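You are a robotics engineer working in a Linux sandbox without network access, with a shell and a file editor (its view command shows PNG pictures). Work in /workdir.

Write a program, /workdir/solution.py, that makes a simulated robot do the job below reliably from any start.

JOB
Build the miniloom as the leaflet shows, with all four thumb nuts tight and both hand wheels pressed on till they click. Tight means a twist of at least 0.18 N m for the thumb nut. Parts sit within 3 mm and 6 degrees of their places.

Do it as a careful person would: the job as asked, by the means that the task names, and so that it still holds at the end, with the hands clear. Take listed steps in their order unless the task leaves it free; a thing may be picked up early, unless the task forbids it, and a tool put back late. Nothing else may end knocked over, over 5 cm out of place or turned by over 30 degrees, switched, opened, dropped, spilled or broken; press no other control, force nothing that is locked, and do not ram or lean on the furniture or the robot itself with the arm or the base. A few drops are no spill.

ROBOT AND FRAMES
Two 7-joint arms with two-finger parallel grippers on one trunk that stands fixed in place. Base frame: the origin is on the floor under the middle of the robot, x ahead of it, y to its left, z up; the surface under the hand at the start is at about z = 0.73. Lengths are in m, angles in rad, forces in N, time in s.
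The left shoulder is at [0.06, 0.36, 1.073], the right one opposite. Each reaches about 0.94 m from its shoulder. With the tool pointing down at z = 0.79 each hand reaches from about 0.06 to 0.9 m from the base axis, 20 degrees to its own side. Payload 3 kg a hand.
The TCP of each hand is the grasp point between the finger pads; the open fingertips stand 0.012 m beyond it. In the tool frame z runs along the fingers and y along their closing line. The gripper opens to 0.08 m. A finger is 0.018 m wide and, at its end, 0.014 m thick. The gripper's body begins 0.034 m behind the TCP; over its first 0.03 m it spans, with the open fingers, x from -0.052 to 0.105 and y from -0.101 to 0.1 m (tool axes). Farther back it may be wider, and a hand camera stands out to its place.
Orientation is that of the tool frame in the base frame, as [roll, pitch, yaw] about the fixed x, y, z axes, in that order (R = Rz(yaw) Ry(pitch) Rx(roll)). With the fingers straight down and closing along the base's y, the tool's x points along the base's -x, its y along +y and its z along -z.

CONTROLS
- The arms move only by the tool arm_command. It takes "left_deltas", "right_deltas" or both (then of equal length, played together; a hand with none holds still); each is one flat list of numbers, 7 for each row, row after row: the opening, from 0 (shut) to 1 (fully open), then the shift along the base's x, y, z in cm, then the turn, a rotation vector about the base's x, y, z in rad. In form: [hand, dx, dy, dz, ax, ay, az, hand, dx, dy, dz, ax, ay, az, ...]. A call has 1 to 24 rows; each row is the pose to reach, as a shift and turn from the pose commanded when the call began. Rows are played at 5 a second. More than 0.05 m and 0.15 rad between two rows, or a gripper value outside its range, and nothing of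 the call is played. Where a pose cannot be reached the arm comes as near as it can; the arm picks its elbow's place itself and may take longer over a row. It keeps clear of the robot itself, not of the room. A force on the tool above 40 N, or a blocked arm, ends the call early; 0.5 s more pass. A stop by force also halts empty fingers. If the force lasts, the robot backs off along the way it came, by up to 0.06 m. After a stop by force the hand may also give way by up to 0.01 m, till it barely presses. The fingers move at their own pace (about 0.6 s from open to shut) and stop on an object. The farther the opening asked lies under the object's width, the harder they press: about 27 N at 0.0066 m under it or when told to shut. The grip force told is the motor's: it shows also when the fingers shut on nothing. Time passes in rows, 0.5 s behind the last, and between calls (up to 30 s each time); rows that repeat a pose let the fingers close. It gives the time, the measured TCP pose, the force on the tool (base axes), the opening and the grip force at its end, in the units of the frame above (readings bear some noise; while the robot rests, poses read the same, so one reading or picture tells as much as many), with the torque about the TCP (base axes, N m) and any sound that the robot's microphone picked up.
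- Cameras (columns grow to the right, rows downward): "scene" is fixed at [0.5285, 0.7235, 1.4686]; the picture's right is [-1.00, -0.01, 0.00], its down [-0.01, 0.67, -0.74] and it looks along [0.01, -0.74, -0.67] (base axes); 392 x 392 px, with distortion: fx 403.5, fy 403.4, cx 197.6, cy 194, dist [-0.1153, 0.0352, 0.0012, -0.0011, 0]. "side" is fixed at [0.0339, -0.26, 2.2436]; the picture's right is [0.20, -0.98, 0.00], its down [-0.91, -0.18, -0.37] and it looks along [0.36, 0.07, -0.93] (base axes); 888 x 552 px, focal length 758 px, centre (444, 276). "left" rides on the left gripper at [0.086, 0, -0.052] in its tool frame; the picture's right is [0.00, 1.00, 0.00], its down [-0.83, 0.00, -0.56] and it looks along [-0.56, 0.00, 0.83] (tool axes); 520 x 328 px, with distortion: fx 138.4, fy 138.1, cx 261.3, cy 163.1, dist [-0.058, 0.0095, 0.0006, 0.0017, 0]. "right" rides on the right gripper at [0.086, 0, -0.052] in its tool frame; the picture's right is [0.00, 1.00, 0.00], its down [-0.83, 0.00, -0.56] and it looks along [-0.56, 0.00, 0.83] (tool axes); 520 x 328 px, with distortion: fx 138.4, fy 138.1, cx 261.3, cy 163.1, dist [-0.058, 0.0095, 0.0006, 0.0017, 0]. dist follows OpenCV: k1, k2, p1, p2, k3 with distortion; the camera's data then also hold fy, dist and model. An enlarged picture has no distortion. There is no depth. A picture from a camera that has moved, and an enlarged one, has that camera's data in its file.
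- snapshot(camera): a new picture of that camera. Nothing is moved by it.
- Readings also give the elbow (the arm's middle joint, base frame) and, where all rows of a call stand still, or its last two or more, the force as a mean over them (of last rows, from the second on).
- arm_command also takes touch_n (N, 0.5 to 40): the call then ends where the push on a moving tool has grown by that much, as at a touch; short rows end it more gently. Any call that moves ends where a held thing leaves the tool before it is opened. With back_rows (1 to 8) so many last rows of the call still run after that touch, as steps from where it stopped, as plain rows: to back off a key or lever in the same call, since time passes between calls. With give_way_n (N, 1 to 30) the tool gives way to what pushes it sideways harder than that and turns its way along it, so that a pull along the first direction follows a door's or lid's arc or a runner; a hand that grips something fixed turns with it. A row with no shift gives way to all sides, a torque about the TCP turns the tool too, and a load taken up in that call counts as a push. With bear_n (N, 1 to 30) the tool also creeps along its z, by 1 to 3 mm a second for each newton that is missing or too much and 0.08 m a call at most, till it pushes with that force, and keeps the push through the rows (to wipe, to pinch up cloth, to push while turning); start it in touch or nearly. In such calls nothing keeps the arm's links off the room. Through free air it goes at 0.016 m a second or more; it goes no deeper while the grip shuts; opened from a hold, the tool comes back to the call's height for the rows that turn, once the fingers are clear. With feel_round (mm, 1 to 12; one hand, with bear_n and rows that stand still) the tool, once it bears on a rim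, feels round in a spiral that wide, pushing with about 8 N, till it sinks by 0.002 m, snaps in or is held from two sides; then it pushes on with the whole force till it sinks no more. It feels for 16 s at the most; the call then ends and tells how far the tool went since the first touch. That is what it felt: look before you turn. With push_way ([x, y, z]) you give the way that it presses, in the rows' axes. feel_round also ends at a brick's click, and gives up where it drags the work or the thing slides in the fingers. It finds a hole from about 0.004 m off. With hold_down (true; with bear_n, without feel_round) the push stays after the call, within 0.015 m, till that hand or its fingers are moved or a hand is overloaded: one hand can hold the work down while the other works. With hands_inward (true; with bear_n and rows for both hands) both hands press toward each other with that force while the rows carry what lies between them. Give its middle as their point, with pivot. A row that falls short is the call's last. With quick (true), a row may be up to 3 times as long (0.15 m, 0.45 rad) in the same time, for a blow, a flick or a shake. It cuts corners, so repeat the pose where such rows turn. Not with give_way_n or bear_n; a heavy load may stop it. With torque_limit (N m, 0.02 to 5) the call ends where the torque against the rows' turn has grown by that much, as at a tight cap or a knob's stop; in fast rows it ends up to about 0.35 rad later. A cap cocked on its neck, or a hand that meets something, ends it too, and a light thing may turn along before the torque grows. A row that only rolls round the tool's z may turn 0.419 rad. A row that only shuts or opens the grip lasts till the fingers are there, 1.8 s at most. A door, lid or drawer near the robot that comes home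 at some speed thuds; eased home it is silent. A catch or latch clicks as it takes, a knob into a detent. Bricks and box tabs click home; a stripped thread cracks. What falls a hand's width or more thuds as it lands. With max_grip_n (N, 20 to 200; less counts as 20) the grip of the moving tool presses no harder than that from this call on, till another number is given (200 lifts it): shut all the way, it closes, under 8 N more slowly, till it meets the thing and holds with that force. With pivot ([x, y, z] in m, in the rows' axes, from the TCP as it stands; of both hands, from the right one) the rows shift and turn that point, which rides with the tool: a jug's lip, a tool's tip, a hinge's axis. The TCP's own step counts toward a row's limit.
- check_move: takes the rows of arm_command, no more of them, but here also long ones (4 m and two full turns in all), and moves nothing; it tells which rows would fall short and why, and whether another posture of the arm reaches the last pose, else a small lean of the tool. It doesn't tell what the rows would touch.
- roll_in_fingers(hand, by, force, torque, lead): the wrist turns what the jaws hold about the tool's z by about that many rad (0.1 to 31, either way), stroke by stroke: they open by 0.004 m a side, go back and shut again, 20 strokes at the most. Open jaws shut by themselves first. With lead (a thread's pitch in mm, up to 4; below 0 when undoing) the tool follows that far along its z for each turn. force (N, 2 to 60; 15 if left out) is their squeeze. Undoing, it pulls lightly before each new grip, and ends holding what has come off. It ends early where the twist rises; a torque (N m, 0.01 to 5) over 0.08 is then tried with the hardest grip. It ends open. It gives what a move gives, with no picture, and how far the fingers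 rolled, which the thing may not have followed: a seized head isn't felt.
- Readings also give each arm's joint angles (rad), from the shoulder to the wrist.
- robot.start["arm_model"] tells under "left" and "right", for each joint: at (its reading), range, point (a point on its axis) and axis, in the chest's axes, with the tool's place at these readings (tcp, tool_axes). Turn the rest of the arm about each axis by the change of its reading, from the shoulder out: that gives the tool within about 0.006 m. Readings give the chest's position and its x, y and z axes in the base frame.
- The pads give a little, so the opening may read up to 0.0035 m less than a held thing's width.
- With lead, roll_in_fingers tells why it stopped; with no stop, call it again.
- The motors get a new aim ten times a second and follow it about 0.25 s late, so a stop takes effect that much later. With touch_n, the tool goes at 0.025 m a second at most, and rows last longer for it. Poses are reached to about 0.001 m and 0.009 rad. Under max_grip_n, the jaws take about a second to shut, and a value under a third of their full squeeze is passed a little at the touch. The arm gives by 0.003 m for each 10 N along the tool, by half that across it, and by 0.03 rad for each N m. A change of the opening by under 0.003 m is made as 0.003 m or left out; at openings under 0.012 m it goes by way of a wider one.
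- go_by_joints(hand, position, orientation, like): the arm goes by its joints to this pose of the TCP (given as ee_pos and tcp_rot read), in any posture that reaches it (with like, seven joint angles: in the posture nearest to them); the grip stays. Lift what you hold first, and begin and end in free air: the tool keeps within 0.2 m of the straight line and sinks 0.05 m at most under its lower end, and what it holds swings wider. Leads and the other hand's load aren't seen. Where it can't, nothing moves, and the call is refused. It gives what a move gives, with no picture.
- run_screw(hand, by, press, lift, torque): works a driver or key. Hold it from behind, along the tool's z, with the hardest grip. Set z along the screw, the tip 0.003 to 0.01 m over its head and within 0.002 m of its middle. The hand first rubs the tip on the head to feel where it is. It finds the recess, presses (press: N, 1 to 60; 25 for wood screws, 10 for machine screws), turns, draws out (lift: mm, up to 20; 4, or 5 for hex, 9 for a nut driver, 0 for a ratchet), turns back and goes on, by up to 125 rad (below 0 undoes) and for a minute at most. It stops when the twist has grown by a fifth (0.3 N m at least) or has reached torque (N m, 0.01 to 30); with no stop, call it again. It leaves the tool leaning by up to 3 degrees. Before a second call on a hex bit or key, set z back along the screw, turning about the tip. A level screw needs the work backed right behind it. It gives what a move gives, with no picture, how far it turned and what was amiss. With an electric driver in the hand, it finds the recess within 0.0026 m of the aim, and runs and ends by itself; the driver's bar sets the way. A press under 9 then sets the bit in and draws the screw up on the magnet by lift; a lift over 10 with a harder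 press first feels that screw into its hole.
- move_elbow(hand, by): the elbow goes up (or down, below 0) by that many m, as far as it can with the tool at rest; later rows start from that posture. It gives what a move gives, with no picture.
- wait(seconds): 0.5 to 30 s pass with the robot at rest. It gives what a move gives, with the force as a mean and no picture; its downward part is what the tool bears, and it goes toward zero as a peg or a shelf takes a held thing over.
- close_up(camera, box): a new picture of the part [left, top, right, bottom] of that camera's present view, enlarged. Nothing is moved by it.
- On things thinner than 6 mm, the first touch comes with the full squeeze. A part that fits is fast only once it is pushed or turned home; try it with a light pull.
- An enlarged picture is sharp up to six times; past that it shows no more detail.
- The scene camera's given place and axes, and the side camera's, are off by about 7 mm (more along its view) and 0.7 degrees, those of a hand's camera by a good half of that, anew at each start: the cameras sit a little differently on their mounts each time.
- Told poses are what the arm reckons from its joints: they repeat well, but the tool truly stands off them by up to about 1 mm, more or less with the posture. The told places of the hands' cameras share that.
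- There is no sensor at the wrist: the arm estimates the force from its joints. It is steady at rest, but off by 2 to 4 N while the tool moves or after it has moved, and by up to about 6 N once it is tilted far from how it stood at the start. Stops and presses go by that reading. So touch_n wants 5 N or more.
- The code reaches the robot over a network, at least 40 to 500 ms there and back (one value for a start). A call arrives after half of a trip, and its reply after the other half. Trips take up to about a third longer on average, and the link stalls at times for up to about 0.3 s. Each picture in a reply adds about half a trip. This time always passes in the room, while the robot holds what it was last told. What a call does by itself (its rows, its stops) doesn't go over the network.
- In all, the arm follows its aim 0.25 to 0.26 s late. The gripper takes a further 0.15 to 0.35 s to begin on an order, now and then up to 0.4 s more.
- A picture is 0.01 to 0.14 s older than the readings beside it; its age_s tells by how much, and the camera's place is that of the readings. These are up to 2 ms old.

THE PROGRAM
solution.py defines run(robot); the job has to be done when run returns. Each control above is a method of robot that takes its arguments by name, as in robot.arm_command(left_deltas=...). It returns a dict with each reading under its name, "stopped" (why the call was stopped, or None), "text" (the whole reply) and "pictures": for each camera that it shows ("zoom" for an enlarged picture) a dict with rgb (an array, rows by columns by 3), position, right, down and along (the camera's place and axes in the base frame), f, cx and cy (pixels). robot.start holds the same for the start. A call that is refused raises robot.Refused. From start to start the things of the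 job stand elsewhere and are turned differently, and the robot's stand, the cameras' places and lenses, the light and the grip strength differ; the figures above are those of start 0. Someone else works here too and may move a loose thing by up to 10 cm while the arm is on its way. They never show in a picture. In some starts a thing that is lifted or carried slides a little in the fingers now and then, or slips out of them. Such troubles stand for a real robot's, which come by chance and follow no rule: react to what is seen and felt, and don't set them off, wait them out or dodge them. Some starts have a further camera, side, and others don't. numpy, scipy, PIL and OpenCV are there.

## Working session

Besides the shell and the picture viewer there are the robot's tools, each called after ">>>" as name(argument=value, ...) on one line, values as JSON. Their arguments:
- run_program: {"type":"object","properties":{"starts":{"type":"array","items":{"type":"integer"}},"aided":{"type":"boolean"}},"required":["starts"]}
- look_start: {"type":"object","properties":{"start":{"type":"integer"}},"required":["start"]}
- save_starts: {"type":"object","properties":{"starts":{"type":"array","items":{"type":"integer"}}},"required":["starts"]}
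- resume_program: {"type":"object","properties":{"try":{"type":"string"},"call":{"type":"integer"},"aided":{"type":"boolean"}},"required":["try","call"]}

Start 0 reads:
time_s: 0.0
left_ee_pos: [0.6501, 0.1588, 1.0408]
left_tcp_rot: [-3.141, 0.0, -3.141]
left_force: [0.0, 0.0, 0.0]
left_wrist_torque: [0.0, 0.0, 0.0]
left_grip_width: 0.0801
left_gripper_force: 0.1
left_joint angles: [0.234, 0.253, 0.105, 1.817, -0.03, 1.073, 0.347]
left_elbow: [0.212, 0.3152, 1.3581]
right_ee_pos: [0.4435, -0.2602, 1.0126]
right_tcp_rot: [-3.141, -0.001, 3.142]
right_force: [0.0, 0.0, 0.0]
right_wrist_torque: [0.0, 0.0, 0.0]
right_grip_width: 0.0801
right_gripper_force: 0.0
right_joint angles: [0.162, -0.386, 0.093, 2.634, 0.045, 0.894, 0.218]
right_elbow: [0.0172, -0.359, 1.3969]
chest position: [0.0, -0.0001, 1.0728]
chest axes: [[1.0, -0.0002, 0.0], [0.0002, 1.0, 0.0], [0.0, 0.0, 1.0]]
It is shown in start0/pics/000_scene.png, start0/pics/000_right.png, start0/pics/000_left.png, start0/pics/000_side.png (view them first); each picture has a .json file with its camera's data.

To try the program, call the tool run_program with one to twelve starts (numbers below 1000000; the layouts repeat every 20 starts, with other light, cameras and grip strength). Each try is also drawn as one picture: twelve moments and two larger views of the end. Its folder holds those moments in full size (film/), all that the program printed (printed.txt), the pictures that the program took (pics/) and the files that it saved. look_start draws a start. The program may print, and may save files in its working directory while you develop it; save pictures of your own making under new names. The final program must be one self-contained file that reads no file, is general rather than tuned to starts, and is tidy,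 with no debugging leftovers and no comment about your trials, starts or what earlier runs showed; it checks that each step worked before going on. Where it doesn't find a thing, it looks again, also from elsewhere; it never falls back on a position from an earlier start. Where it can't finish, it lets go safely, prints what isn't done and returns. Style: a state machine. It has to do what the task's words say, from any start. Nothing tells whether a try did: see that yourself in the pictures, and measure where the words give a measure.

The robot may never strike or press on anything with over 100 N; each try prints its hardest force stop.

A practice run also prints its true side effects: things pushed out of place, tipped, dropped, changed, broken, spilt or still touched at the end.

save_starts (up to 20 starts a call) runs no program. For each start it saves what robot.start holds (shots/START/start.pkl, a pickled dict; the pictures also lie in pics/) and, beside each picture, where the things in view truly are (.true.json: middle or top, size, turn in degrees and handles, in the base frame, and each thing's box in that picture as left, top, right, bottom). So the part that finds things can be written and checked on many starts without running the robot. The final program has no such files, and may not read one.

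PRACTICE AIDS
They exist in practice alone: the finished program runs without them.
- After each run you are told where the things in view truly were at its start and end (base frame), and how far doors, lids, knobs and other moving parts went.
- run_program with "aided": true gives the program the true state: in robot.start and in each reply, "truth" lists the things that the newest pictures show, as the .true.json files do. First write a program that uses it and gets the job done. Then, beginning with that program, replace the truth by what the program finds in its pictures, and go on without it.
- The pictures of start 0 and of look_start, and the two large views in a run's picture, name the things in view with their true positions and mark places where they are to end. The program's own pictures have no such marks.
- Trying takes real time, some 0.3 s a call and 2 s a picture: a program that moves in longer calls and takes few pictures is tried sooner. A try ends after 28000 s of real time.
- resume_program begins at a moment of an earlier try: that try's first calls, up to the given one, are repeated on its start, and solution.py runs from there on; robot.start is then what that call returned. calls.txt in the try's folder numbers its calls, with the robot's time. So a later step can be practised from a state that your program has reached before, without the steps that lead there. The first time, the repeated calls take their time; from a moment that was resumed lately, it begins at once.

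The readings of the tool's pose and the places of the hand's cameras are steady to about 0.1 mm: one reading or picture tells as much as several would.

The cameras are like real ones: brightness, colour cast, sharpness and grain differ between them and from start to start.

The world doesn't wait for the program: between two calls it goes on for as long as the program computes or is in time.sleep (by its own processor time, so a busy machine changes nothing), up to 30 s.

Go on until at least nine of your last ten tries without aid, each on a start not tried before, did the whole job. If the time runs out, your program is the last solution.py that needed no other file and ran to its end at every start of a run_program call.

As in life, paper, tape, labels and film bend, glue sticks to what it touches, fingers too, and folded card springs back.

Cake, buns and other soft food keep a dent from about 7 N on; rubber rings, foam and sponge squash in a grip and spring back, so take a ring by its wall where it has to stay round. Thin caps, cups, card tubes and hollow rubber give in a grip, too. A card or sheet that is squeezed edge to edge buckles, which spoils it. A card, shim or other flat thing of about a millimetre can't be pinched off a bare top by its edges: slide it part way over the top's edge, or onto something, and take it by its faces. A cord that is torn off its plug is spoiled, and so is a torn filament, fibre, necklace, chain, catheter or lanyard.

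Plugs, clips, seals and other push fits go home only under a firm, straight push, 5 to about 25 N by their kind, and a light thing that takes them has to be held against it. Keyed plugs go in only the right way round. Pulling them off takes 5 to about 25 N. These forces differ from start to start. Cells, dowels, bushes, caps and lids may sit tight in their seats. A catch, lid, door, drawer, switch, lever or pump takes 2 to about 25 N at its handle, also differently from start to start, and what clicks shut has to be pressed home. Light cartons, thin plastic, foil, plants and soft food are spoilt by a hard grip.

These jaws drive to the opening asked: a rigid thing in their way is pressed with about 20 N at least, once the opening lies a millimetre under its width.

```bash
cd /workdir; ls -laR . | head -50; cat start0/pics/*.json; nproc; free -g; python3 -c "import cv2, scipy, numpy; print(cv2.__version__, scipy.__version__, numpy.__version__)"
```

```text
.:
total 16
drwxr-xr-x  4 agent agent 4096 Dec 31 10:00 .
drwxr-xr-x 22 root  root  4096 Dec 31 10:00 ..
drwxr-xr-x  2 agent agent 4096 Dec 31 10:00 pics
drwxr-xr-x  3 agent agent 4096 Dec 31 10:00 start0

./pics:
total 8
drwxr-xr-x 2 agent agent 4096 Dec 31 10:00 .
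drwxr-xr-x 4 agent agent 4096 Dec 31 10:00 ..

./start0:
total 12
drwxr-xr-x 3 agent agent 4096 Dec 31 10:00 .
drwxr-xr-x 4 agent agent 4096 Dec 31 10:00 ..
drwxr-xr-x 2 agent agent 4096 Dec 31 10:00 pics

./start0/pics:
total 1420
drwxr-xr-x 2 agent agent   4096 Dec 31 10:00 .
drwxr-xr-x 3 agent agent   4096 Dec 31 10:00 ..
-rw-r--r-- 1 agent agent    268 Jan  1  1970 000_left.json
-rw-r--r-- 1 agent agent 248898 Jan  1  1970 000_left.png
-rw-r--r-- 1 agent agent    273 Jan  1  1970 000_right.json
-rw-r--r-- 1 agent agent 231485 Jan  1  1970 000_right.png
-rw-r--r-- 1 agent agent    273 Jan  1  1970 000_scene.json
-rw-r--r-- 1 agent agent 216520 Jan  1  1970 000_scene.png
-rw-r--r-- 1 agent agent    197 Jan  1  1970 000_side.json
-rw-r--r-- 1 agent agent 728730 Jan  1  1970 000_side.png
{"position": [0.5635, 0.1581, 1.093], "right": [-0.0003, 1.0, 0.0004], "down": [0.8263, 0.0, 0.5633], "along": [0.5633, 0.0005, -0.8263], "f": 138.4, "cx": 261.3, "cy": 163.1, "fy": 138.1, "dist": [-0.058, 0.0095, 0.0006, 0.0017, 0], "model": "radial", "age_s": 0.036}{"position": [0.3569, -0.2605, 1.0647], "right": [-0.0012, 1.0, 0.0004], "down": [0.8269, 0.0007, 0.5623], "along": [0.5623, 0.0011, -0.8269], "f": 138.4, "cx": 261.3, "cy": 163.1, "fy": 138.1, "dist": [-0.058, 0.0095, 0.0006, 0.0017, 0], "model": "radial", "age_s": 0.022}{"position": [0.5285, 0.7235, 1.4686], "right": [-1.0, -0.0093, 0.0], "down": [-0.0063, 0.674, -0.7387], "along": [0.0069, -0.7387, -0.674], "f": 403.5, "cx": 197.6, "cy": 194.0, "fy": 403.4, "dist": [-0.1153, 0.0352, 0.0012, -0.0011, 0], "model": "radial", "age_s": 0.023}{"position": [0.0339, -0.26, 2.2436], "right": [0.1984, -0.9801, 0.0], "down": [-0.9107, -0.1844, -0.3695], "along": [0.3622, 0.0733, -0.9292], "f": 758.3, "cx": 444.0, "cy": 276.0, "age_s":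 0.022}2
               total        used        free      shared  buff/cache   available
Mem:               3           0           3           0           0           3
Swap:              0           0           0
4.12.0 1.16.1 2.3.5
```

View /workdir/start0/pics/000_scene.png

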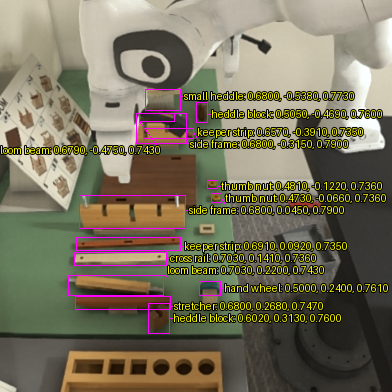

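View /workdir/start0/pics/000_right.png

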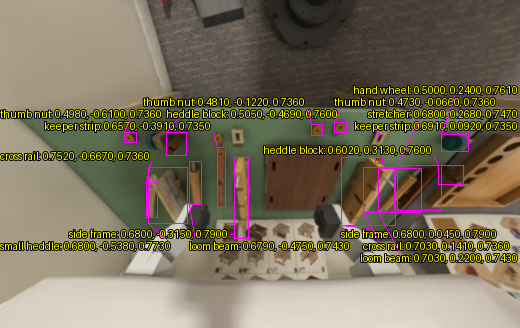

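View /workdir/start0/pics/000_left.png

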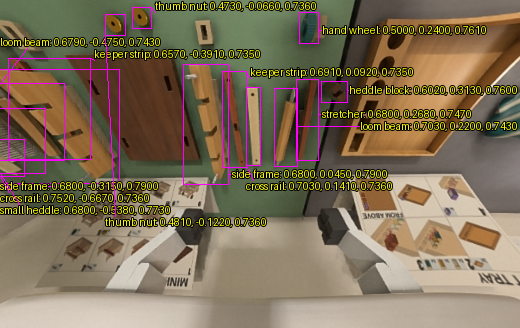

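View /workdir/start0/pics/000_side.png

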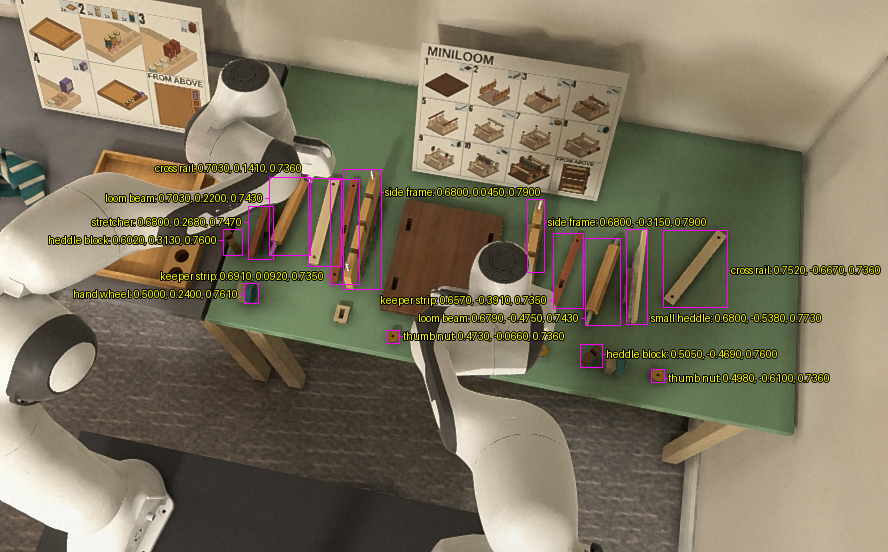

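>>> save_starts(starts=[0,1,2,3,4,5,6,7,8,9,10,11,12,13,14,15,16,17,18,19])

```text
shots/0: start.pkl, pics/000_scene.true.json, pics/000_right.true.json, pics/000_left.true.json, pics/000_side.true.json
shots/1: start.pkl, pics/000_scene.true.json, pics/000_right.true.json, pics/000_left.true.json, pics/000_side.true.json
shots/2: start.pkl, pics/000_scene.true.json, pics/000_right.true.json, pics/000_left.true.json, pics/000_side.true.json
shots/3: start.pkl, pics/000_scene.true.json, pics/000_right.true.json, pics/000_left.true.json, pics/000_side.true.json
shots/4: start.pkl, pics/000_scene.true.json, pics/000_right.true.json, pics/000_left.true.json, pics/000_side.true.json
shots/5: start.pkl, pics/000_scene.true.json, pics/000_right.true.json, pics/000_left.true.json, pics/000_side.true.json
shots/6: start.pkl, pics/000_scene.true.json, pics/000_right.true.json, pics/000_left.true.json, pics/000_side.true.json
shots/7: start.pkl, pics/000_scene.true.json, pics/000_right.true.json, pics/000_left.true.json, pics/000_side.true.json
shots/8: start.pkl, pics/000_scene.true.json, pics/000_right.true.json, pics/000_left.true.json, pics/000_side.true.json
shots/9: start.pkl, pics/000_scene.true.json, pics/000_right.true.json, pics/000_left.true.json, pics/000_side.true.json
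shots/10: start.pkl, pics/000_scene.true.json, pics/000_right.true.json, pics/000_left.true.json, pics/000_side.true.json
shots/11: start.pkl, pics/000_scene.true.json, pics/000_right.true.json, pics/000_left.true.json, pics/000_side.true.json
shots/12: start.pkl, pics/000_scene.true.json, pics/000_right.true.json, pics/000_left.true.json, pics/000_side.true.json
shots/13: start.pkl, pics/000_scene.true.json, pics/000_right.true.json, pics/000_left.true.json, pics/000_side.true.json
shots/14: start.pkl, pics/000_scene.true.json, pics/000_right.true.json, pics/000_left.true.json, pics/000_side.true.json
shots/15: start.pkl, pics/000_scene.true.json, pics/000_right.true.json, pics/000_left.true.json, pics/000_side.true.json
shots/16: start.pkl, pics/000_scene.true.json, pics/000_right.true.json, pics/000_left.true.json, pics/000_side.true.json
shots/17: start.pkl, pics/000_scene.true.json, pics/000_right.true.json, pics/000_left.true.json, pics/000_side.true.json
shots/18: start.pkl, pics/000_scene.true.json, pics/000_right.true.json, pics/000_left.true.json, pics/000_side.true.json
shots/19: start.pkl, pics/000_scene.true.json, pics/000_right.true.json, pics/000_left.true.json, pics/000_side.true.json
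```

```bash
cd /workdir; ls shots/0 shots/0/pics; cat shots/0/pics/000_side.true.json; python3 -c "
import pickle
d=pickle.load(open('shots/0/start.pkl','rb'))
for k,v in d.items():
    if k=='pictures':
        for c,p in v.items(): print(c,{a:(b if a!='rgb' else b.shape) for a,b in p.items()})
    else: print(k,v)
"
```

```text
shots/0:
pics
start.pkl

shots/0/pics:
000_left.json
000_left.png
000_left.true.json
000_right.json
000_right.png
000_right.true.json
000_scene.json
000_scene.png
000_scene.true.json
000_side.json
000_side.png
000_side.true.json
{"time_s": 0.0, "things": [{"name": "side frame", "centre": [0.68, 0.045, 0.79], "size": [0.016, 0.25, 0.114], "yaw": -90.0, "tilt": 0, "foot_top_z": [0.733, 0.847], "box": [343, 169, 381, 289]}, {"name": "keeper strip", "centre": [0.691, 0.092, 0.735], "size": [0.016, 0.25, 0.01], "yaw": -87.0, "tilt": 0, "foot_top_z": [0.73, 0.74], "box": [330, 179, 359, 284]}, {"name": "cross rail", "centre": [0.703, 0.141, 0.736], "size": [0.21, 0.024, 0.012], "yaw": 1.0, "tilt": 0, "foot_top_z": [0.73, 0.742], "box": [308, 178, 341, 266]}, {"name": "loom beam", "centre": [0.703, 0.22, 0.743], "size": [0.026, 0.026, 0.211], "yaw": -97.0, "tilt": 90, "foot_top_z": [0.73, 0.756], "box": [269, 177, 310, 255]}, {"name": "heddle block", "centre": [0.602, 0.313, 0.76], "size": [0.016, 0.036, 0.061], "yaw": -46.0, "tilt": 0, "foot_top_z": [0.73, 0.791], "box": [223, 229, 242, 255]}, {"name": "side frame", "centre": [0.68, -0.315, 0.79], "size": [0.016, 0.25, 0.114], "yaw": -90.0, "tilt": 0, "foot_top_z": [0.733, 0.847], "box": [527, 199, 544, 272]}, {"name": "keeper strip", "centre": [0.657, -0.391, 0.735], "size": [0.016, 0.25, 0.01], "yaw": 79.0, "tilt": 0, "foot_top_z": [0.73, 0.74], "box": [553, 233, 583, 308]}, {"name": "cross rail",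 "centre": [0.752, -0.667, 0.736], "size": [0.21, 0.024, 0.012], "yaw": 151.0, "tilt": 0, "foot_top_z": [0.73, 0.742], "box": [663, 230, 727, 307]}, {"name": "loom beam", "centre": [0.679, -0.475, 0.743], "size": [0.026, 0.026, 0.211], "yaw": -101.0, "tilt": 90, "foot_top_z": [0.73, 0.756], "box": [585, 238, 620, 325]}, {"name": "heddle block", "centre": [0.505, -0.469, 0.76], "size": [0.016, 0.036, 0.061], "yaw": 53.0, "tilt": 0, "foot_top_z": [0.73, 0.791], "box": [580, 344, 602, 367]}, {"name": "stretcher", "centre": [0.68, 0.268, 0.747], "size": [0.196, 0.012, 0.03], "yaw": 0.0, "tilt": 0, "foot_top_z": [0.732, 0.762], "box": [248, 206, 273, 259]}, {"name": "small heddle", "centre": [0.68, -0.538, 0.773], "size": [0.204, 0.008, 0.082], "yaw": 0.0, "tilt": 0, "foot_top_z": [0.732, 0.814], "box": [626, 229, 647, 324]}, {"name": "thumb nut", "centre": [0.473, -0.066, 0.736], "size": [0.026, 0.026, 0.012], "yaw": -161.0, "tilt": 0, "foot_top_z": [0.73, 0.742], "box": [387, 330, 399, 343]}, {"name": "thumb nut", "centre": [0.481, -0.122, 0.736], "size": [0.026, 0.026, 0.012], "yaw": -179.0, "tilt": 0, "foot_top_z": [0.73, 0.742]}, {"name": "hand wheel", "centre": [0.5, 0.24, 0.761], "size": [0.042, 0.042, 0.02], "yaw": 90.0, "tilt": 90, "foot_top_z": [0.74, 0.782], "box": [244, 283, 258, 303]}, {"name": "thumb nut", "centre": [0.498, -0.61, 0.736], "size": [0.026, 0.026, 0.012], "yaw": -148.0, "tilt": 0, "foot_top_z": [0.73, 0.742], "box": [651, 369, 664, 382]}]}stopped None
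text time_s: 0.0
left_ee_pos: [0.6501, 0.1588, 1.0408]
left_tcp_rot: [-3.141, 0.0, -3.141]
left_force: [0.0, 0.0, 0.0]
left_wrist_torque: [0.0, 0.0, 0.0]
left_grip_width: 0.0801
left_gripper_force: 0.1
left_joint angles: [0.234, 0.253, 0.105, 1.817, -0.03, 1.073, 0.347]
left_elbow: [0.212, 0.3152, 1.3581]
right_ee_pos: [0.4435, -0.2602, 1.0126]
right_tcp_rot: [-3.141, -0.001, 3.142]
right_force: [0.0, 0.0, 0.0]
right_wrist_torque: [0.0, 0.0, 0.0]
right_grip_width: 0.0801
right_gripper_force: 0.0
right_joint angles: [0.162, -0.386, 0.093, 2.634, 0.045, 0.894, 0.218]
right_elbow: [0.0172, -0.359, 1.3969]
chest position: [0.0, -0.0001, 1.0728]
chest axes: [[1.0, -0.0002, 0.0], [0.0002, 1.0, 0.0], [0.0, 0.0, 1.0]]
time_s 0.0
left_ee_pos [0.6501, 0.1588, 1.0408]
left_tcp_rot [-3.141, 0.0, -3.141]
left_force [0.0, 0.0, 0.0]
left_wrist_torque [0.0, 0.0, 0.0]
left_grip_width 0.0801
left_gripper_force 0.1
left_joint angles [0.234, 0.253, 0.105, 1.817, -0.03, 1.073, 0.347]
left_elbow [0.212, 0.3152, 1.3581]
right_ee_pos [0.4435, -0.2602, 1.0126]
right_tcp_rot [-3.141, -0.001, 3.142]
right_force [0.0, 0.0, 0.0]
right_wrist_torque [0.0, 0.0, 0.0]
right_grip_width 0.0801
right_gripper_force 0.0
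right_joint angles [0.162, -0.386, 0.093, 2.634, 0.045, 0.894, 0.218]
right_elbow [0.0172, -0.359, 1.3969]
chest position [0.0, -0.0001, 1.0728]
chest axes [[1.0, -0.0002, 0.0], [0.0002, 1.0, 0.0], [0.0, 0.0, 1.0]]
scene {'position': array([0.5285, 0.7235, 1.4686]), 'right': array([-1.    , -0.0093,  0.    ]), 'down': array([-0.0063,  0.674 , -0.7387]), 'along': array([ 0.0069, -0.7387, -0.674 ]), 'f': 403.5, 'cx': 197.6, 'cy': 194.0, 'fy': 403.4, 'dist': array([-0.1153,  0.0352,  0.0012, -0.0011,  0.    ]), 'model': 'radial', 'age_s': 0.023, 'rgb': (392, 392, 3)}
right {'position': array([ 0.3569, -0.2605,  1.0647]), 'right': array([-1.2e-03,  1.0e+00,  4.0e-04]), 'down': array([8.269e-01, 7.000e-04, 5.623e-01]), 'along': array([ 0.5623,  0.0011, -0.8269]), 'f': 138.4, 'cx': 261.3, 'cy': 163.1, 'fy': 138.1, 'dist': array([-0.058 ,  0.0095,  0.0006,  0.0017,  0.    ]), 'model': 'radial', 'age_s': 0.022, 'rgb': (328, 520, 3)}
left {'position': array([0.5635, 0.1581, 1.093 ]), 'right': array([-3.e-04,  1.e+00,  4.e-04]), 'down': array([0.8263, 0.    , 0.5633]), 'along': array([ 5.633e-01,  5.000e-04, -8.263e-01]), 'f': 138.4, 'cx': 261.3, 'cy': 163.1, 'fy': 138.1, 'dist': array([-0.058 ,  0.0095,  0.0006,  0.0017,  0.    ]), 'model': 'radial', 'age_s': 0.036, 'rgb': (328, 520, 3)}
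side {'position': array([ 0.0339, -0.26  ,  2.2436]), 'right': array([ 0.1984, -0.9801,  0.    ]), 'down': array([-0.9107, -0.1844, -0.3695]), 'along': array([ 0.3622,  0.0733, -0.9292]), 'f': 758.3, 'cx': 444.0, 'cy': 276.0, 'age_s': 0.022, 'rgb': (552, 888, 3)}
arm_model {'left': {'at': [0.23318, 0.25307, 0.10385, 1.81619, -0.02932, 1.07408, 0.3475], 'range': [[-2.86234, 2.86234], [-1.72788, 1.72788], [-2.86234, 2.86234], [0.10472, 3.03687], [-2.86234, 2.86234], [-0.57596, 3.12414], [-3.64774, 2.07694]], 'point': [[0.06, 0.36, 0.0], [0.06, 0.36, 0.0], [0.137, 0.3417, 0.3059], [0.2123, 0.3151, 0.2854], [0.5674, 0.1889, 0.1748], [0.5674, 0.1889, 0.1748], [0.6501, 0.1589, 0.0678]], 'axis': [[0.0, 0.0, -1.0], [0.231, 0.973, 0.0], [-0.2436, 0.0578, -0.9682], [0.3274, 0.9445, -0.026], [-0.8264, 0.2996, 0.4768], [0.3407, 0.9402, -0.0001], [0.0003, 0.0, 1.0]], 'slides': [False, False, False, False, False, False, False], 'tcp': [0.6501, 0.1589, -0.0322], 'tool_axes': [[-1.0, 0.0001, 0.0003], [0.0001, 1.0, 0.0], [-0.0003, 0.0, -1.0]]}, 'right': {'at': [0.16179, -0.38554, 0.09303, 2.63353, 0.04503, 0.89378, 0.21869], 'range': [[-2.86234, 2.86234], [-1.72788, 1.72788], [-2.86234, 2.86234], [0.10472, 3.03687], [-2.86234, 2.86234], [-0.57596, 3.12414], [-3.64774, 2.07694]], 'point': [[0.06, -0.36, 0.0], [0.06, -0.36, 0.0], [-0.0573, -0.3791, 0.2928], [0.0166, -0.3593, 0.3237], [0.3581, -0.2792, 0.1469], [0.3581, -0.2792, 0.1469], [0.4438, -0.2601, 0.0398]], 'axis': [[0.0, 0.0, 1.0], [-0.1611, 0.9869, 0.0], [-0.3712, -0.0606, 0.9266], [-0.2453, 0.9688, -0.0349], [0.76, 0.1698, -0.6274], [-0.218, 0.976, 0.0001], [-0.0012, -0.0002, -1.0]], 'slides': [False, False, False, False, False, False, False], 'tcp': [0.4437, -0.2601, -0.0602], 'tool_axes': [[-1.0, -0.0011, 0.0012], [-0.0011, 1.0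, -0.0002], [-0.0012, -0.0002, -1.0]]}}
```

```bash
cd /workdir; cat > tr.py <<'E'
import json,glob,sys
def truth(s):
    out={}
    for f in glob.glob(f'shots/{s}/pics/*.true.json'):
        for t in json.load(open(f))['things']:
            t=dict(t); t.pop('box',None)
            out[(t['name'],tuple(t.get('centre',t.get('top',[]))))]=t
    return [out[k] for k in sorted(out)]
if __name__=='__main__':
  for s in sys.argv[1:]:
    print('==',s)
    for t in truth(s): print('  ',*t.values())
E
python3 tr.py 0 1 2 3 4 5
```

```text
== 0
   cross rail [0.703, 0.141, 0.736] [0.21, 0.024, 0.012] 1.0 0 [0.73, 0.742]
   cross rail [0.752, -0.667, 0.736] [0.21, 0.024, 0.012] 151.0 0 [0.73, 0.742]
   hand wheel [0.5, 0.24, 0.761] [0.042, 0.042, 0.02] 90.0 90 [0.74, 0.782]
   heddle block [0.505, -0.469, 0.76] [0.016, 0.036, 0.061] 53.0 0 [0.73, 0.791]
   heddle block [0.602, 0.313, 0.76] [0.016, 0.036, 0.061] -46.0 0 [0.73, 0.791]
   keeper strip [0.657, -0.391, 0.735] [0.016, 0.25, 0.01] 79.0 0 [0.73, 0.74]
   keeper strip [0.691, 0.092, 0.735] [0.016, 0.25, 0.01] -87.0 0 [0.73, 0.74]
   loom beam [0.679, -0.475, 0.743] [0.026, 0.026, 0.211] -101.0 90 [0.73, 0.756]
   loom beam [0.703, 0.22, 0.743] [0.026, 0.026, 0.211] -97.0 90 [0.73, 0.756]
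   side frame [0.68, -0.315, 0.79] [0.016, 0.25, 0.114] -90.0 0 [0.733, 0.847]
   side frame [0.68, 0.045, 0.79] [0.016, 0.25, 0.114] -90.0 0 [0.733, 0.847]
   small heddle [0.68, -0.538, 0.773] [0.204, 0.008, 0.082] 0.0 0 [0.732, 0.814]
   stretcher [0.68, 0.268, 0.747] [0.196, 0.012, 0.03] 0.0 0 [0.732, 0.762]
   thumb nut [0.473, -0.066, 0.736] [0.026, 0.026, 0.012] -161.0 0 [0.73, 0.742]
   thumb nut [0.481, -0.122, 0.736] [0.026, 0.026, 0.012] -179.0 0 [0.73, 0.742]
   thumb nut [0.498, -0.61, 0.736] [0.026, 0.026, 0.012] -148.0 0 [0.73, 0.742]
== 1
   cross rail [0.687, -0.542, 0.736] [0.21, 0.024, 0.012] -29.0 0 [0.73, 0.742]
   cross rail [0.727, 0.193, 0.736] [0.21, 0.024, 0.012] -2.0 0 [0.73, 0.742]
   hand wheel [0.45, 0.34, 0.761] [0.042, 0.042, 0.02] 90.0 90 [0.74, 0.782]
   heddle block [0.437, -0.498, 0.76] [0.016, 0.036, 0.061] 160.0 0 [0.73, 0.791]
   heddle block [0.604, 0.108, 0.76] [0.016, 0.036, 0.061] -84.0 0 [0.73, 0.791]
   keeper strip [0.61, -0.271, 0.735] [0.016, 0.25, 0.01] -88.0 0 [0.73, 0.74]
   keeper strip [0.674, 0.423, 0.735] [0.016, 0.25, 0.01] 103.0 0 [0.73, 0.74]
   loom beam [0.658, -0.36, 0.743] [0.026, 0.026, 0.211] -75.0 90 [0.73, 0.756]
   loom beam [0.68, 0.305, 0.743] [0.026, 0.026, 0.211] -90.0 90 [0.73, 0.756]
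   side frame [0.63, -0.215, 0.79] [0.016, 0.25, 0.114] -90.0 0 [0.733, 0.847]
   side frame [0.63, 0.145, 0.79] [0.016, 0.25, 0.114] -90.0 0 [0.733, 0.847]
   small heddle [0.63, -0.438, 0.773] [0.204, 0.008, 0.082] 0.0 0 [0.732, 0.814]
   stretcher [0.63, 0.368, 0.747] [0.196, 0.012, 0.03] 0.0 0 [0.732, 0.762]
   thumb nut [0.497, -0.578, 0.736] [0.026, 0.026, 0.012] -83.0 0 [0.73, 0.742]
   thumb nut [0.501, 0.328, 0.736] [0.026, 0.026, 0.012] 81.0 0 [0.73, 0.742]
   thumb nut [0.511, 0.407, 0.736] [0.026, 0.026, 0.012] 59.0 0 [0.73, 0.742]
== 2
   cross rail [0.485, -0.419, 0.736] [0.21, 0.024, 0.012] 174.0 0 [0.73, 0.742]
   cross rail [0.592, 0.158, 0.736] [0.21, 0.024, 0.012] -1.0 0 [0.73, 0.742]
   hand wheel [0.35, 0.24, 0.761] [0.042, 0.042, 0.02] 90.0 90 [0.74, 0.782]
   heddle block [0.343, -0.152, 0.76] [0.016, 0.036, 0.061] 164.0 0 [0.73, 0.791]
   heddle block [0.388, 0.3, 0.76] [0.016, 0.036, 0.061] -155.0 0 [0.73, 0.791]
   keeper strip [0.442, -0.361, 0.735] [0.016, 0.25, 0.01] -89.0 0 [0.73, 0.74]
   keeper strip [0.508, 0.103, 0.735] [0.016, 0.25, 0.01] -83.0 0 [0.73, 0.74]
   loom beam [0.5, 0.217, 0.743] [0.026, 0.026, 0.211] -88.0 90 [0.73, 0.756]
   loom beam [0.524, -0.48, 0.743] [0.026, 0.026, 0.211] -90.0 90 [0.73, 0.756]
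   side frame [0.53, -0.315, 0.79] [0.016, 0.25, 0.114] -90.0 0 [0.733, 0.847]
   side frame [0.53, 0.045, 0.79] [0.016, 0.25, 0.114] -90.0 0 [0.733, 0.847]
   small heddle [0.53, -0.538, 0.773] [0.204, 0.008, 0.082] 0.0 0 [0.732, 0.814]
   stretcher [0.53, 0.268, 0.747] [0.196, 0.012, 0.03] 0.0 0 [0.732, 0.762]
   thumb nut [0.319, 0.113, 0.736] [0.026, 0.026, 0.012] -13.0 0 [0.73, 0.742]
   thumb nut [0.332, -0.038, 0.736] [0.026, 0.026, 0.012] -44.0 0 [0.73, 0.742]
   thumb nut [0.689, -0.433, 0.736] [0.026, 0.026, 0.012] -17.0 0 [0.73, 0.742]
== 3
   cross rail [0.383, -0.217, 0.736] [0.21, 0.024, 0.012] -7.0 0 [0.73, 0.742]
   cross rail [0.42, 0.349, 0.736] [0.21, 0.024, 0.012] 2.0 0 [0.73, 0.742]
   hand wheel [0.25, 0.44, 0.761] [0.042, 0.042, 0.02] 90.0 90 [0.74, 0.782]
   heddle block [0.229, 0.077, 0.76] [0.016, 0.036, 0.061] -54.0 0 [0.73, 0.791]
   heddle block [0.245, -0.237, 0.76] [0.016, 0.036, 0.061] -139.0 0 [0.73, 0.791]
   keeper strip [0.389, -0.168, 0.735] [0.016, 0.25, 0.01] -91.0 0 [0.73, 0.74]
   keeper strip [0.423, 0.294, 0.735] [0.016, 0.25, 0.01] -88.0 0 [0.73, 0.74]
   loom beam [0.524, -0.287, 0.743] [0.026, 0.026, 0.211] -90.0 90 [0.73, 0.756]
   loom beam [0.524, 0.418, 0.743] [0.026, 0.026, 0.211] -87.0 90 [0.73, 0.756]
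   side frame [0.43, -0.115, 0.79] [0.016, 0.25, 0.114] -90.0 0 [0.733, 0.847]
   side frame [0.43, 0.245, 0.79] [0.016, 0.25, 0.114] -90.0 0 [0.733, 0.847]
   small heddle [0.43, -0.338, 0.773] [0.204, 0.008, 0.082] 0.0 0 [0.732, 0.814]
   stretcher [0.43, 0.468, 0.747] [0.196, 0.012, 0.03] 0.0 0 [0.732, 0.762]
   thumb nut [0.226, 0.2, 0.736] [0.026, 0.026, 0.012] 171.0 0 [0.73, 0.742]
   thumb nut [0.26, 0.314, 0.736] [0.026, 0.026, 0.012] 122.0 0 [0.73, 0.742]
   thumb nut [0.326, -0.284, 0.736] [0.026, 0.026, 0.012] 105.0 0 [0.73, 0.742]
== 4
   cross rail [0.572, -0.334, 0.736] [0.21, 0.024, 0.012] 0.0 0 [0.73, 0.742]
   cross rail [0.691, 0.254, 0.736] [0.21, 0.024, 0.012] -6.0 0 [0.73, 0.742]
   hand wheel [0.4, 0.34, 0.761] [0.042, 0.042, 0.02] 90.0 90 [0.74, 0.782]
   heddle block [0.375, -0.139, 0.76] [0.016, 0.036, 0.061] -28.0 0 [0.73, 0.791]
   heddle block [0.375, 0.055, 0.76] [0.016, 0.036, 0.061] 108.0 0 [0.73, 0.791]
   keeper strip [0.583, -0.275, 0.735] [0.016, 0.25, 0.01] -82.0 0 [0.73, 0.74]
   keeper strip [0.593, 0.102, 0.735] [0.016, 0.25, 0.01] -92.0 0 [0.73, 0.74]
   loom beam [0.552, 0.32, 0.743] [0.026, 0.026, 0.211] -95.0 90 [0.73, 0.756]
   loom beam [0.603, -0.39, 0.743] [0.026, 0.026, 0.211] -85.0 90 [0.73, 0.756]
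   side frame [0.58, -0.215, 0.79] [0.016, 0.25, 0.114] -90.0 0 [0.733, 0.847]
   side frame [0.58, 0.145, 0.79] [0.016, 0.25, 0.114] -90.0 0 [0.733, 0.847]
   small heddle [0.58, -0.438, 0.773] [0.204, 0.008, 0.082] 0.0 0 [0.732, 0.814]
   stretcher [0.58, 0.368, 0.747] [0.196, 0.012, 0.03] 0.0 0 [0.732, 0.762]
   thumb nut [0.376, 0.01, 0.736] [0.026, 0.026, 0.012] 68.0 0 [0.73, 0.742]
   thumb nut [0.445, 0.401, 0.736] [0.026, 0.026, 0.012] 167.0 0 [0.73, 0.742]
   thumb nut [0.743, 0.173, 0.736] [0.026, 0.026, 0.012] 102.0 0 [0.73, 0.742]
== 5
   cross rail [0.66, -0.359, 0.736] [0.21, 0.024, 0.012] -1.0 0 [0.73, 0.742]
   cross rail [0.707, 0.193, 0.736] [0.21, 0.024, 0.012] 0.0 0 [0.73, 0.742]
   hand wheel [0.5, 0.29, 0.761] [0.042, 0.042, 0.02] 90.0 90 [0.74, 0.782]
   heddle block [0.469, -0.102, 0.76] [0.016, 0.036, 0.061] 28.0 0 [0.73, 0.791]
   heddle block [0.485, -0.335, 0.76] [0.016, 0.036, 0.061] -156.0 0 [0.73, 0.791]
   keeper strip [0.631, 0.149, 0.735] [0.016, 0.25, 0.01] -91.0 0 [0.73, 0.74]
   keeper strip [0.68, -0.32, 0.735] [0.016, 0.25, 0.01] -90.0 0 [0.73, 0.74]
   loom beam [0.647, -0.424, 0.743] [0.026, 0.026, 0.211] -91.0 90 [0.73, 0.756]
   loom beam [0.689, 0.266, 0.743] [0.026, 0.026, 0.211] -92.0 90 [0.73, 0.756]
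   side frame [0.68, -0.265, 0.79] [0.016, 0.25, 0.114] -90.0 0 [0.733, 0.847]
   side frame [0.68, 0.095, 0.79] [0.016, 0.25, 0.114] -90.0 0 [0.733, 0.847]
   small heddle [0.68, -0.488, 0.773] [0.204, 0.008, 0.082] 0.0 0 [0.732, 0.814]
   stretcher [0.641, 0.348, 0.745] [0.196, 0.012, 0.03] -2.0 0 [0.73, 0.76]
   thumb nut [0.473, 0.21, 0.736] [0.026, 0.026, 0.012] 110.0 0 [0.73, 0.742]
   thumb nut [0.502, 0.345, 0.736] [0.026, 0.026, 0.012] -152.0 0 [0.73, 0.742]
   thumb nut [0.625, -0.591, 0.736] [0.026, 0.026, 0.012] -114.0 0 [0.73, 0.742]
```

>>> look_start(start=1)

```text
time_s: 0.0
left_ee_pos: [0.5096, 0.2884, 1.0397]
left_tcp_rot: [3.141, 0.0, 3.14]
left_force: [0.0, 0.0, 0.0]
left_wrist_torque: [0.0, 0.0, 0.0]
left_grip_width: 0.08
left_gripper_force: 0.1
left_joint angles: [0.068, -0.239, 0.086, 2.421, 0.024, 0.96, 0.136]
left_elbow: [0.065, 0.3528, 1.3991]
right_ee_pos: [0.5886, -0.2795, 1.0182]
right_tcp_rot: [-3.142, -0.002, -3.14]
right_force: [0.0, 0.0, 0.0]
right_wrist_torque: [0.0, 0.0, 0.0]
right_grip_width: 0.08
right_gripper_force: 0.0
right_joint angles: [0.086, 0.021, 0.066, 2.185, -0.002, 0.937, 0.152]
right_elbow: [0.1481, -0.3471, 1.3872]
chest position: [0.0001, -0.0001, 1.0731]
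chest axes: [[1.0, -0.0002, 0.0], [0.0002, 1.0, 0.0], [0.0, 0.0, 1.0]]
pictures: runs/002_start1/pics/000_scene.png, runs/002_start1/pics/000_right.png, runs/002_start1/pics/000_left.png, runs/002_start1/pics/000_side.png
```

View /workdir/runs/002_start1/pics/000_side.png

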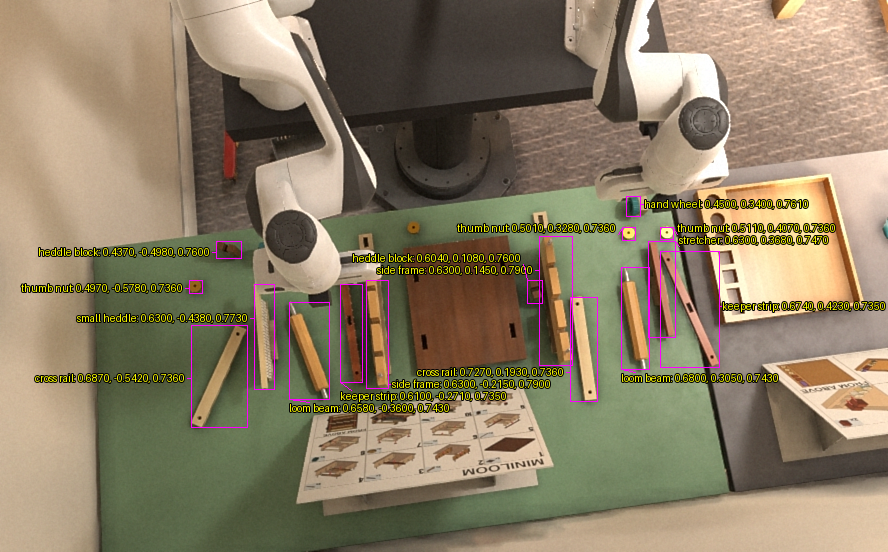

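```bash
cd /workdir; python3 - <<'E'
import pickle,numpy as np,cv2
ims=[];ims2=[]
for s in range(20):
    d=pickle.load(open(f'shots/{s}/start.pkl','rb'))
    print(s,d['left_ee_pos'],d['right_ee_pos'],d['chest position'],[(c,p['rgb'].shape,np.round(p['position'],2).tolist(),p['f']) for c,p in d['pictures'].items() if c in('scene','side')], d['pictures']['left']['f'],d['pictures']['left']['rgb'].shape)
E
```

```text
0 [0.6501, 0.1588, 1.0408] [0.4435, -0.2602, 1.0126] [0.0, -0.0001, 1.0728] [('scene', (392, 392, 3), [0.53, 0.72, 1.47], 403.5), ('side', (552, 888, 3), [0.03, -0.26, 2.24], 758.3)] 138.4 (328, 520, 3)
1 [0.5096, 0.2884, 1.0397] [0.5886, -0.2795, 1.0182] [0.0001, -0.0001, 1.0731] [('scene', (392, 392, 3), [-0.03, 0.62, 1.45], 364.4), ('side', (552, 888, 3), [0.89, -0.12, 2.27], 758.3)] 138.4 (328, 520, 3)
2 [0.6049, 0.1098, 1.0066] [0.389, -0.3575, 1.0257] [0.0, 0.0001, 1.073] [('scene', (392, 392, 3), [0.23, 0.65, 1.42], 368.1), ('side', (552, 888, 3), [0.05, -0.33, 2.17], 758.3)] 138.4 (328, 520, 3)
3 [0.567, 0.1469, 1.0536] [0.528, -0.2661, 1.021] [-0.0001, 0.0001, 1.0731] [('scene', (392, 392, 3), [0.34, 0.84, 1.42], 382.5), ('side', (552, 888, 3), [0.01, -0.0, 1.86], 686.5)] 138.4 (328, 520, 3)
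4 [0.646, 0.1818, 0.976] [0.5347, -0.3776, 1.0757] [-0.0001, 0.0, 1.073] [('scene', (392, 392, 3), [0.17, -0.65, 1.57], 330.7), ('side', (552, 888, 3), [0.12, 0.01, 1.79], 622.8)] 138.4 (328, 520, 3)
5 [0.5195, 0.1314, 0.9897] [0.5503, -0.3387, 0.9967] [0.0, 0.0002, 1.073] [('scene', (392, 392, 3), [0.25, 0.65, 1.44], 344.3), ('side', (552, 888, 3), [0.91, -0.22, 1.81], 649.0)] 138.4 (328, 520, 3)
6 [0.4714, 0.2375, 1.0024] [0.4959, -0.1956, 1.0538] [0.0001, -0.0001, 1.073] [('scene', (392, 392, 3), [0.22, 0.45, 1.77], 334.7), ('side', (552, 888, 3), [0.24, -0.23, 1.95], 695.5)] 138.4 (328, 520, 3)
7 [0.4624, 0.2431, 1.046] [0.4964, -0.1793, 1.0336] [-0.0, -0.0, 1.0731] [('scene', (392, 392, 3), [0.07, 0.72, 1.46], 390.7), ('side', (552, 888, 3), [0.62, -0.34, 2.2], 689.2)] 138.4 (328, 520, 3)
8 [0.6004, 0.0011, 1.0211] [0.4067, -0.326, 1.0083] [0.0004, 0.0001, 1.0729] [('scene', (392, 392, 3), [0.22, 1.01, 1.54], 469.3), ('side', (552, 888, 3), [0.77, -0.42, 2.18], 757.3)] 138.4 (328, 520, 3)
9 [0.5466, 0.1676, 1.0096] [0.5125, -0.2827, 1.0741] [-0.0001, 0.0002, 1.0729] [('scene', (392, 392, 3), [0.8, 0.63, 1.39], 342.4), ('side', (552, 888, 3), [0.09, -0.01, 1.8], 641.7)] 138.4 (328, 520, 3)
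10 [0.6342, 0.1429, 1.0345] [0.5302, -0.3035, 1.0176] [-0.0, -0.0, 1.073] [('scene', (392, 392, 3), [0.33, 0.77, 1.43], 361.9), ('side', (552, 888, 3), [0.36, -0.15, 2.25], 758.3)] 138.4 (328, 520, 3)
11 [0.6739, 0.1064, 1.0653] [0.5335, -0.4166, 0.9704] [-0.0002, 0.0, 1.0731] [('scene', (392, 392, 3), [0.31, 0.78, 1.41], 369.9), ('side', (552, 888, 3), [0.35, -0.19, 1.91], 730.9)] 138.4 (328, 520, 3)
12 [0.5069, 0.1277, 0.9981] [0.4402, -0.2981, 1.0321] [0.0, -0.0, 1.0729] [('scene', (392, 392, 3), [0.82, 0.39, 1.7], 287.0), ('side', (552, 888, 3), [0.16, -0.36, 2.23], 758.3)] 138.4 (328, 520, 3)
13 [0.5524, 0.1088, 1.0771] [0.5629, -0.2846, 0.9788] [0.0001, 0.0001, 1.073] [('scene', (392, 392, 3), [0.34, 0.62, 1.61], 377.6), ('side', (552, 888, 3), [0.59, -0.25, 1.83], 485.9)] 138.4 (328, 520, 3)
14 [0.5102, 0.1314, 1.0698] [0.4689, -0.2582, 1.015] [-0.0, 0.0, 1.0729] [('scene', (392, 392, 3), [0.84, 1.11, 2.08], 469.3), ('side', (552, 888, 3), [0.27, -0.25, 1.87], 652.7)] 138.4 (328, 520, 3)
15 [0.5307, 0.3292, 1.0049] [0.6714, -0.1367, 1.009] [-0.0, -0.0001, 1.073] [('scene', (392, 392, 3), [0.29, 0.75, 1.57], 340.4), ('side', (552, 888, 3), [0.11, 0.11, 1.89], 758.3)] 138.4 (328, 520, 3)
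16 [0.5842, 0.159, 1.0278] [0.5268, -0.3153, 1.0667] [0.0001, -0.0001, 1.0729] [('scene', (392, 392, 3), [-0.06, -0.71, 1.46], 346.7), ('side', (552, 888, 3), [0.6, -0.41, 2.2], 604.4)] 138.4 (328, 520, 3)
17 [0.5374, 0.2909, 0.985] [0.558, -0.2032, 0.9752] [-0.0, -0.0, 1.0731] [('scene', (392, 392, 3), [-0.02, 0.94, 1.64], 469.3), ('side', (552, 888, 3), [0.16, 0.07, 1.83], 588.7)] 138.4 (328, 520, 3)
18 [0.4793, 0.0783, 1.0189] [0.5177, -0.383, 0.9935] [-0.0, 0.0001, 1.073] [('scene', (392, 392, 3), [0.9, -0.6, 1.7], 358.0), ('side', (552, 888, 3), [0.27, 0.1, 1.87], 625.8)] 138.4 (328, 520, 3)
19 [0.5604, 0.1415, 0.9782] [0.4807, -0.2187, 1.0129] [0.0001, 0.0, 1.0729] [('scene', (392, 392, 3), [0.21, 0.67, 1.48], 410.0), ('side', (552, 888, 3), [-0.27, 1.45, 1.15], 758.3)] 138.4 (328, 520, 3)
```

```bash
cd /workdir; cat > lib0.py <<'E'
import numpy as np, cv2, pickle
from scipy.spatial.transform import Rotation as Rot
DOWN=np.diag([-1.,1,-1])
def Rz(a): return Rot.from_rotvec([0,0,a]).as_matrix()
def Ry(a): return Rot.from_rotvec([0,a,0]).as_matrix()
def Rx(a): return Rot.from_rotvec([a,0,0]).as_matrix()
class B:
    def __init__(s,robot):
        s.r=robot; s.last=robot.start; s.g={'left':1.,'right':1.}; s.n=0
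    def pose(s,h):
        return np.array(s.last[h+'_ee_pos']),Rot.from_euler('xyz',s.last[h+'_tcp_rot']).as_matrix()
    def move(s,h,p,R=None,g=None,step=0.04,**kw):
        p0,R0=s.pose(h)
        if R is None: R=R0
        if g is not None: s.g[h]=g
        d=np.array(p)-p0; rv=Rot.from_matrix(R@R0.T).as_rotvec()
        n=int(max(1,np.ceil(np.linalg.norm(d)/step),np.ceil(np.linalg.norm(rv)/0.14)))
        rows=[]
        for i in range(1,n+1): rows+=[s.g[h],*(d*i/n*100),*(rv*i/n)]
        s.last=s.r.arm_command(**{h+'_deltas':[float(x) for x in rows]},**kw)
        return s.last
    def save(s,name,p):
        pickle.dump(p,open(name+'.pkl','wb'))
E
cat lib0.py > solution.py; cat >> solution.py <<'E'
def run(robot):
    b=B(robot)
    r=b.move('left',[0.5,0.35,1.05])
    print(r['text']); print(r.keys(), r['pictures'].keys())
    r=b.move('right',[0.72,-0.135,0.98],Ry(-0.6)@DOWN)
    print(r['text'])
    r=robot.snapshot(camera='right'); print(r['text'],r.keys())
    for box in ([160,40,360,240],[190,70,260,140],[260,70,330,140],[190,140,260,210],[260,140,330,210],[0,0,520,328],[100,50,360,214]):
        r=robot.close_up(camera='right',box=box); print(r['text'])
        p=r['pictures']['zoom']; print({a:(v if a!='rgb' else v.shape) for a,v in p.items()})
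    r=robot.close_up(camera='side',box=[400,30,640,210]); print(r['text'])
    p=r['pictures']['zoom']; print({a:(v if a!='rgb' else v.shape) for a,v in p.items()})
    r=robot.wait(seconds=0.5); print(r['text'])
E
```

```text
(no output)
```

>>> run_program(starts=[0], aided=true)

```text
start 0: the program ran to its end; ended at 6 s after 12 calls; force stops 0; side effects: none; picture: runs/003_start0/film.png
truly, at the start (base frame, m): side frame middle [0.68, 0.045, 0.79], turned -90.0 degrees; keeper strip middle [0.691, 0.092, 0.735], turned -87.0 degrees; cross rail middle [0.703, 0.141, 0.736], turned 1.0 degrees; loom beam middle [0.703, 0.22, 0.743], turned -97.0 degrees; heddle block middle [0.602, 0.313, 0.76], turned -46.0 degrees; side frame middle [0.68, -0.315, 0.79], turned -90.0 degrees; keeper strip middle [0.657, -0.391, 0.735], turned 79.0 degrees; cross rail middle [0.752, -0.667, 0.736], turned 151.0 degrees; loom beam middle [0.679, -0.475, 0.743], turned -101.0 degrees; heddle block middle [0.505, -0.469, 0.76], turned 53.0 degrees; stretcher middle [0.68, 0.268, 0.747], turned 0.0 degrees; small heddle middle [0.68, -0.538, 0.773], turned 0.0 degrees; thumb nut middle [0.473, -0.066, 0.736], turned -161.0 degrees; thumb nut middle [0.481, -0.122, 0.736], turned -179.0 degrees; hand wheel middle [0.5, 0.24, 0.761], turned 90.0 degrees; thumb nut middle [0.498, -0.61, 0.736], turned -148.0 degrees
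truly, at the end (base frame, m): side frame middle [0.68, 0.045, 0.79], turned -90.0 degrees; keeper strip middle [0.691, 0.092, 0.735], turned -87.0 degrees; cross rail middle [0.703, 0.141, 0.736], turned 1.0 degrees; loom beam middle [0.703, 0.22, 0.743], turned -97.0 degrees; heddle block middle [0.602, 0.313, 0.76], turned -46.0 degrees; side frame middle [0.68, -0.315, 0.79], turned -90.0 degrees; keeper strip middle [0.657, -0.391, 0.735], turned 79.0 degrees; cross rail middle [0.752, -0.667, 0.736], turned 151.0 degrees; loom beam middle [0.679, -0.475, 0.743], turned -101.0 degrees; heddle block middle [0.505, -0.469, 0.76], turned 53.0 degrees; stretcher middle [0.68, 0.268, 0.747], turned 0.0 degrees; small heddle middle [0.68, -0.538, 0.773], turned 0.0 degrees; thumb nut middle [0.473, -0.066, 0.736], turned -161.0 degrees; thumb nut middle [0.481, -0.122, 0.736], turned -179.0 degrees; hand wheel middle [0.5, 0.24, 0.761], turned 90.0 degrees; thumb nut middle [0.498, -0.61, 0.736], turned -148.0 degrees
.0e+00, -4.0e-04]), 'down': array([0.365 , 0.0018, 0.931 ]), 'along': array([ 0.931 ,  0.0037, -0.365 ]), 'f': 614.6, 'cx': 104.9, 'cy': 430.5, 'age_s': 0.032, 'rgb': (327, 520, 3)}
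4.57 times; it has an f, cx and cy of its own
{'position': array([ 0.6191, -0.1358,  0.9743]), 'right': array([-4.1e-03,  1.0e+00, -3.0e-04]), 'down': array([0.3648, 0.0017, 0.9311]), 'along': array([ 0.9311,  0.0038, -0.3648]), 'f': 632.3, 'cx': 429.9, 'cy': 107.7, 'age_s': 0.029, 'rgb': (327, 520, 3)}
4.59 times; it has an f, cx and cy of its own
{'position': array([ 0.6191, -0.1358,  0.9743]), 'right': array([-4.2e-03,  1.0e+00, -2.0e-04]), 'down': array([0.3647, 0.0017, 0.9311]), 'along': array([ 0.9311,  0.0038, -0.3647]), 'f': 635.5, 'cx': 102.6, 'cy': 107.8, 'age_s': 0.019, 'rgb': (327, 520, 3)}
0.92 times; it has an f, cx and cy of its own
{'position': array([ 0.6191, -0.1358,  0.9743]), 'right': array([-4.2e-03,  1.0e+00, -2.0e-04]), 'down': array([0.3647, 0.0017, 0.9312]), 'along': array([ 0.9311,  0.0038, -0.3647]), 'f': 127.7, 'cx': 263.5, 'cy': 163.0, 'age_s': 0.019, 'rgb': (327, 520, 3)}
1.82 times; it has an f, cx and cy of its own
{'position': array([ 0.6191, -0.1358,  0.9743]), 'right': array([-4.2e-03,  1.0e+00, -2.0e-04]), 'down': array([0.3647, 0.0016, 0.9312]), 'along': array([ 0.9312,  0.0038, -0.3647]), 'f': 251.8, 'cx': 326.8, 'cy': 227.1, 'age_s': 0.039, 'rgb': (327, 520, 3)}
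3.07 times; it has an f, cx and cy of its own
{'position': array([ 0.0339, -0.26  ,  2.2436]), 'right': array([ 0.1984, -0.9801,  0.    ]), 'down': array([-0.9107, -0.1844, -0.3695]), 'along': array([ 0.3622,  0.0733, -0.9292]), 'f': 2325.5, 'cx': 210.9, 'cy': 754.4, 'age_s': 0.029, 'rgb': (552, 888, 3)}
time_s: 6.2
left_ee_pos: [0.4997, 0.3499, 1.05]
left_tcp_rot: [-3.141, 0.0, -3.141]
left_force: [0.2, 0.3, -2.3]
left_mean force: [0.14, 0.2, -2.6]
left_wrist_torque: [-0.1, -0.06, -0.14]
left_grip_width: 0.0801
left_gripper_force: 0.1
left_joint angles: [0.072, -0.298, -0.047, 2.452, -0.016, 0.988, 0.035]
left_elbow: [0.0461, 0.3649, 1.3989]
right_ee_pos: [0.72, -0.135, 0.9803]
right_tcp_rot: [-3.142, 0.599, -3.138]
right_force: [0.0, -1.7, -1.3]
right_mean force: [0.06, -1.71, -1.34]
right_wrist_torque: [0.35, -0.14, 0.17]
right_grip_width: 0.0801
right_gripper_force: 0.0
right_joint angles: [0.276, 0.38, 0.024, 1.977, -0.712, 0.267, 0.934]
right_elbow: [0.2462, -0.3049, 1.336]
chest position: [0.0, -0.0001, 1.0728]
chest axes: [[1.0, 0.0, 0.0], [0.0, 1.0, 0.0], [0.0, 0.0, 1.0]]
```

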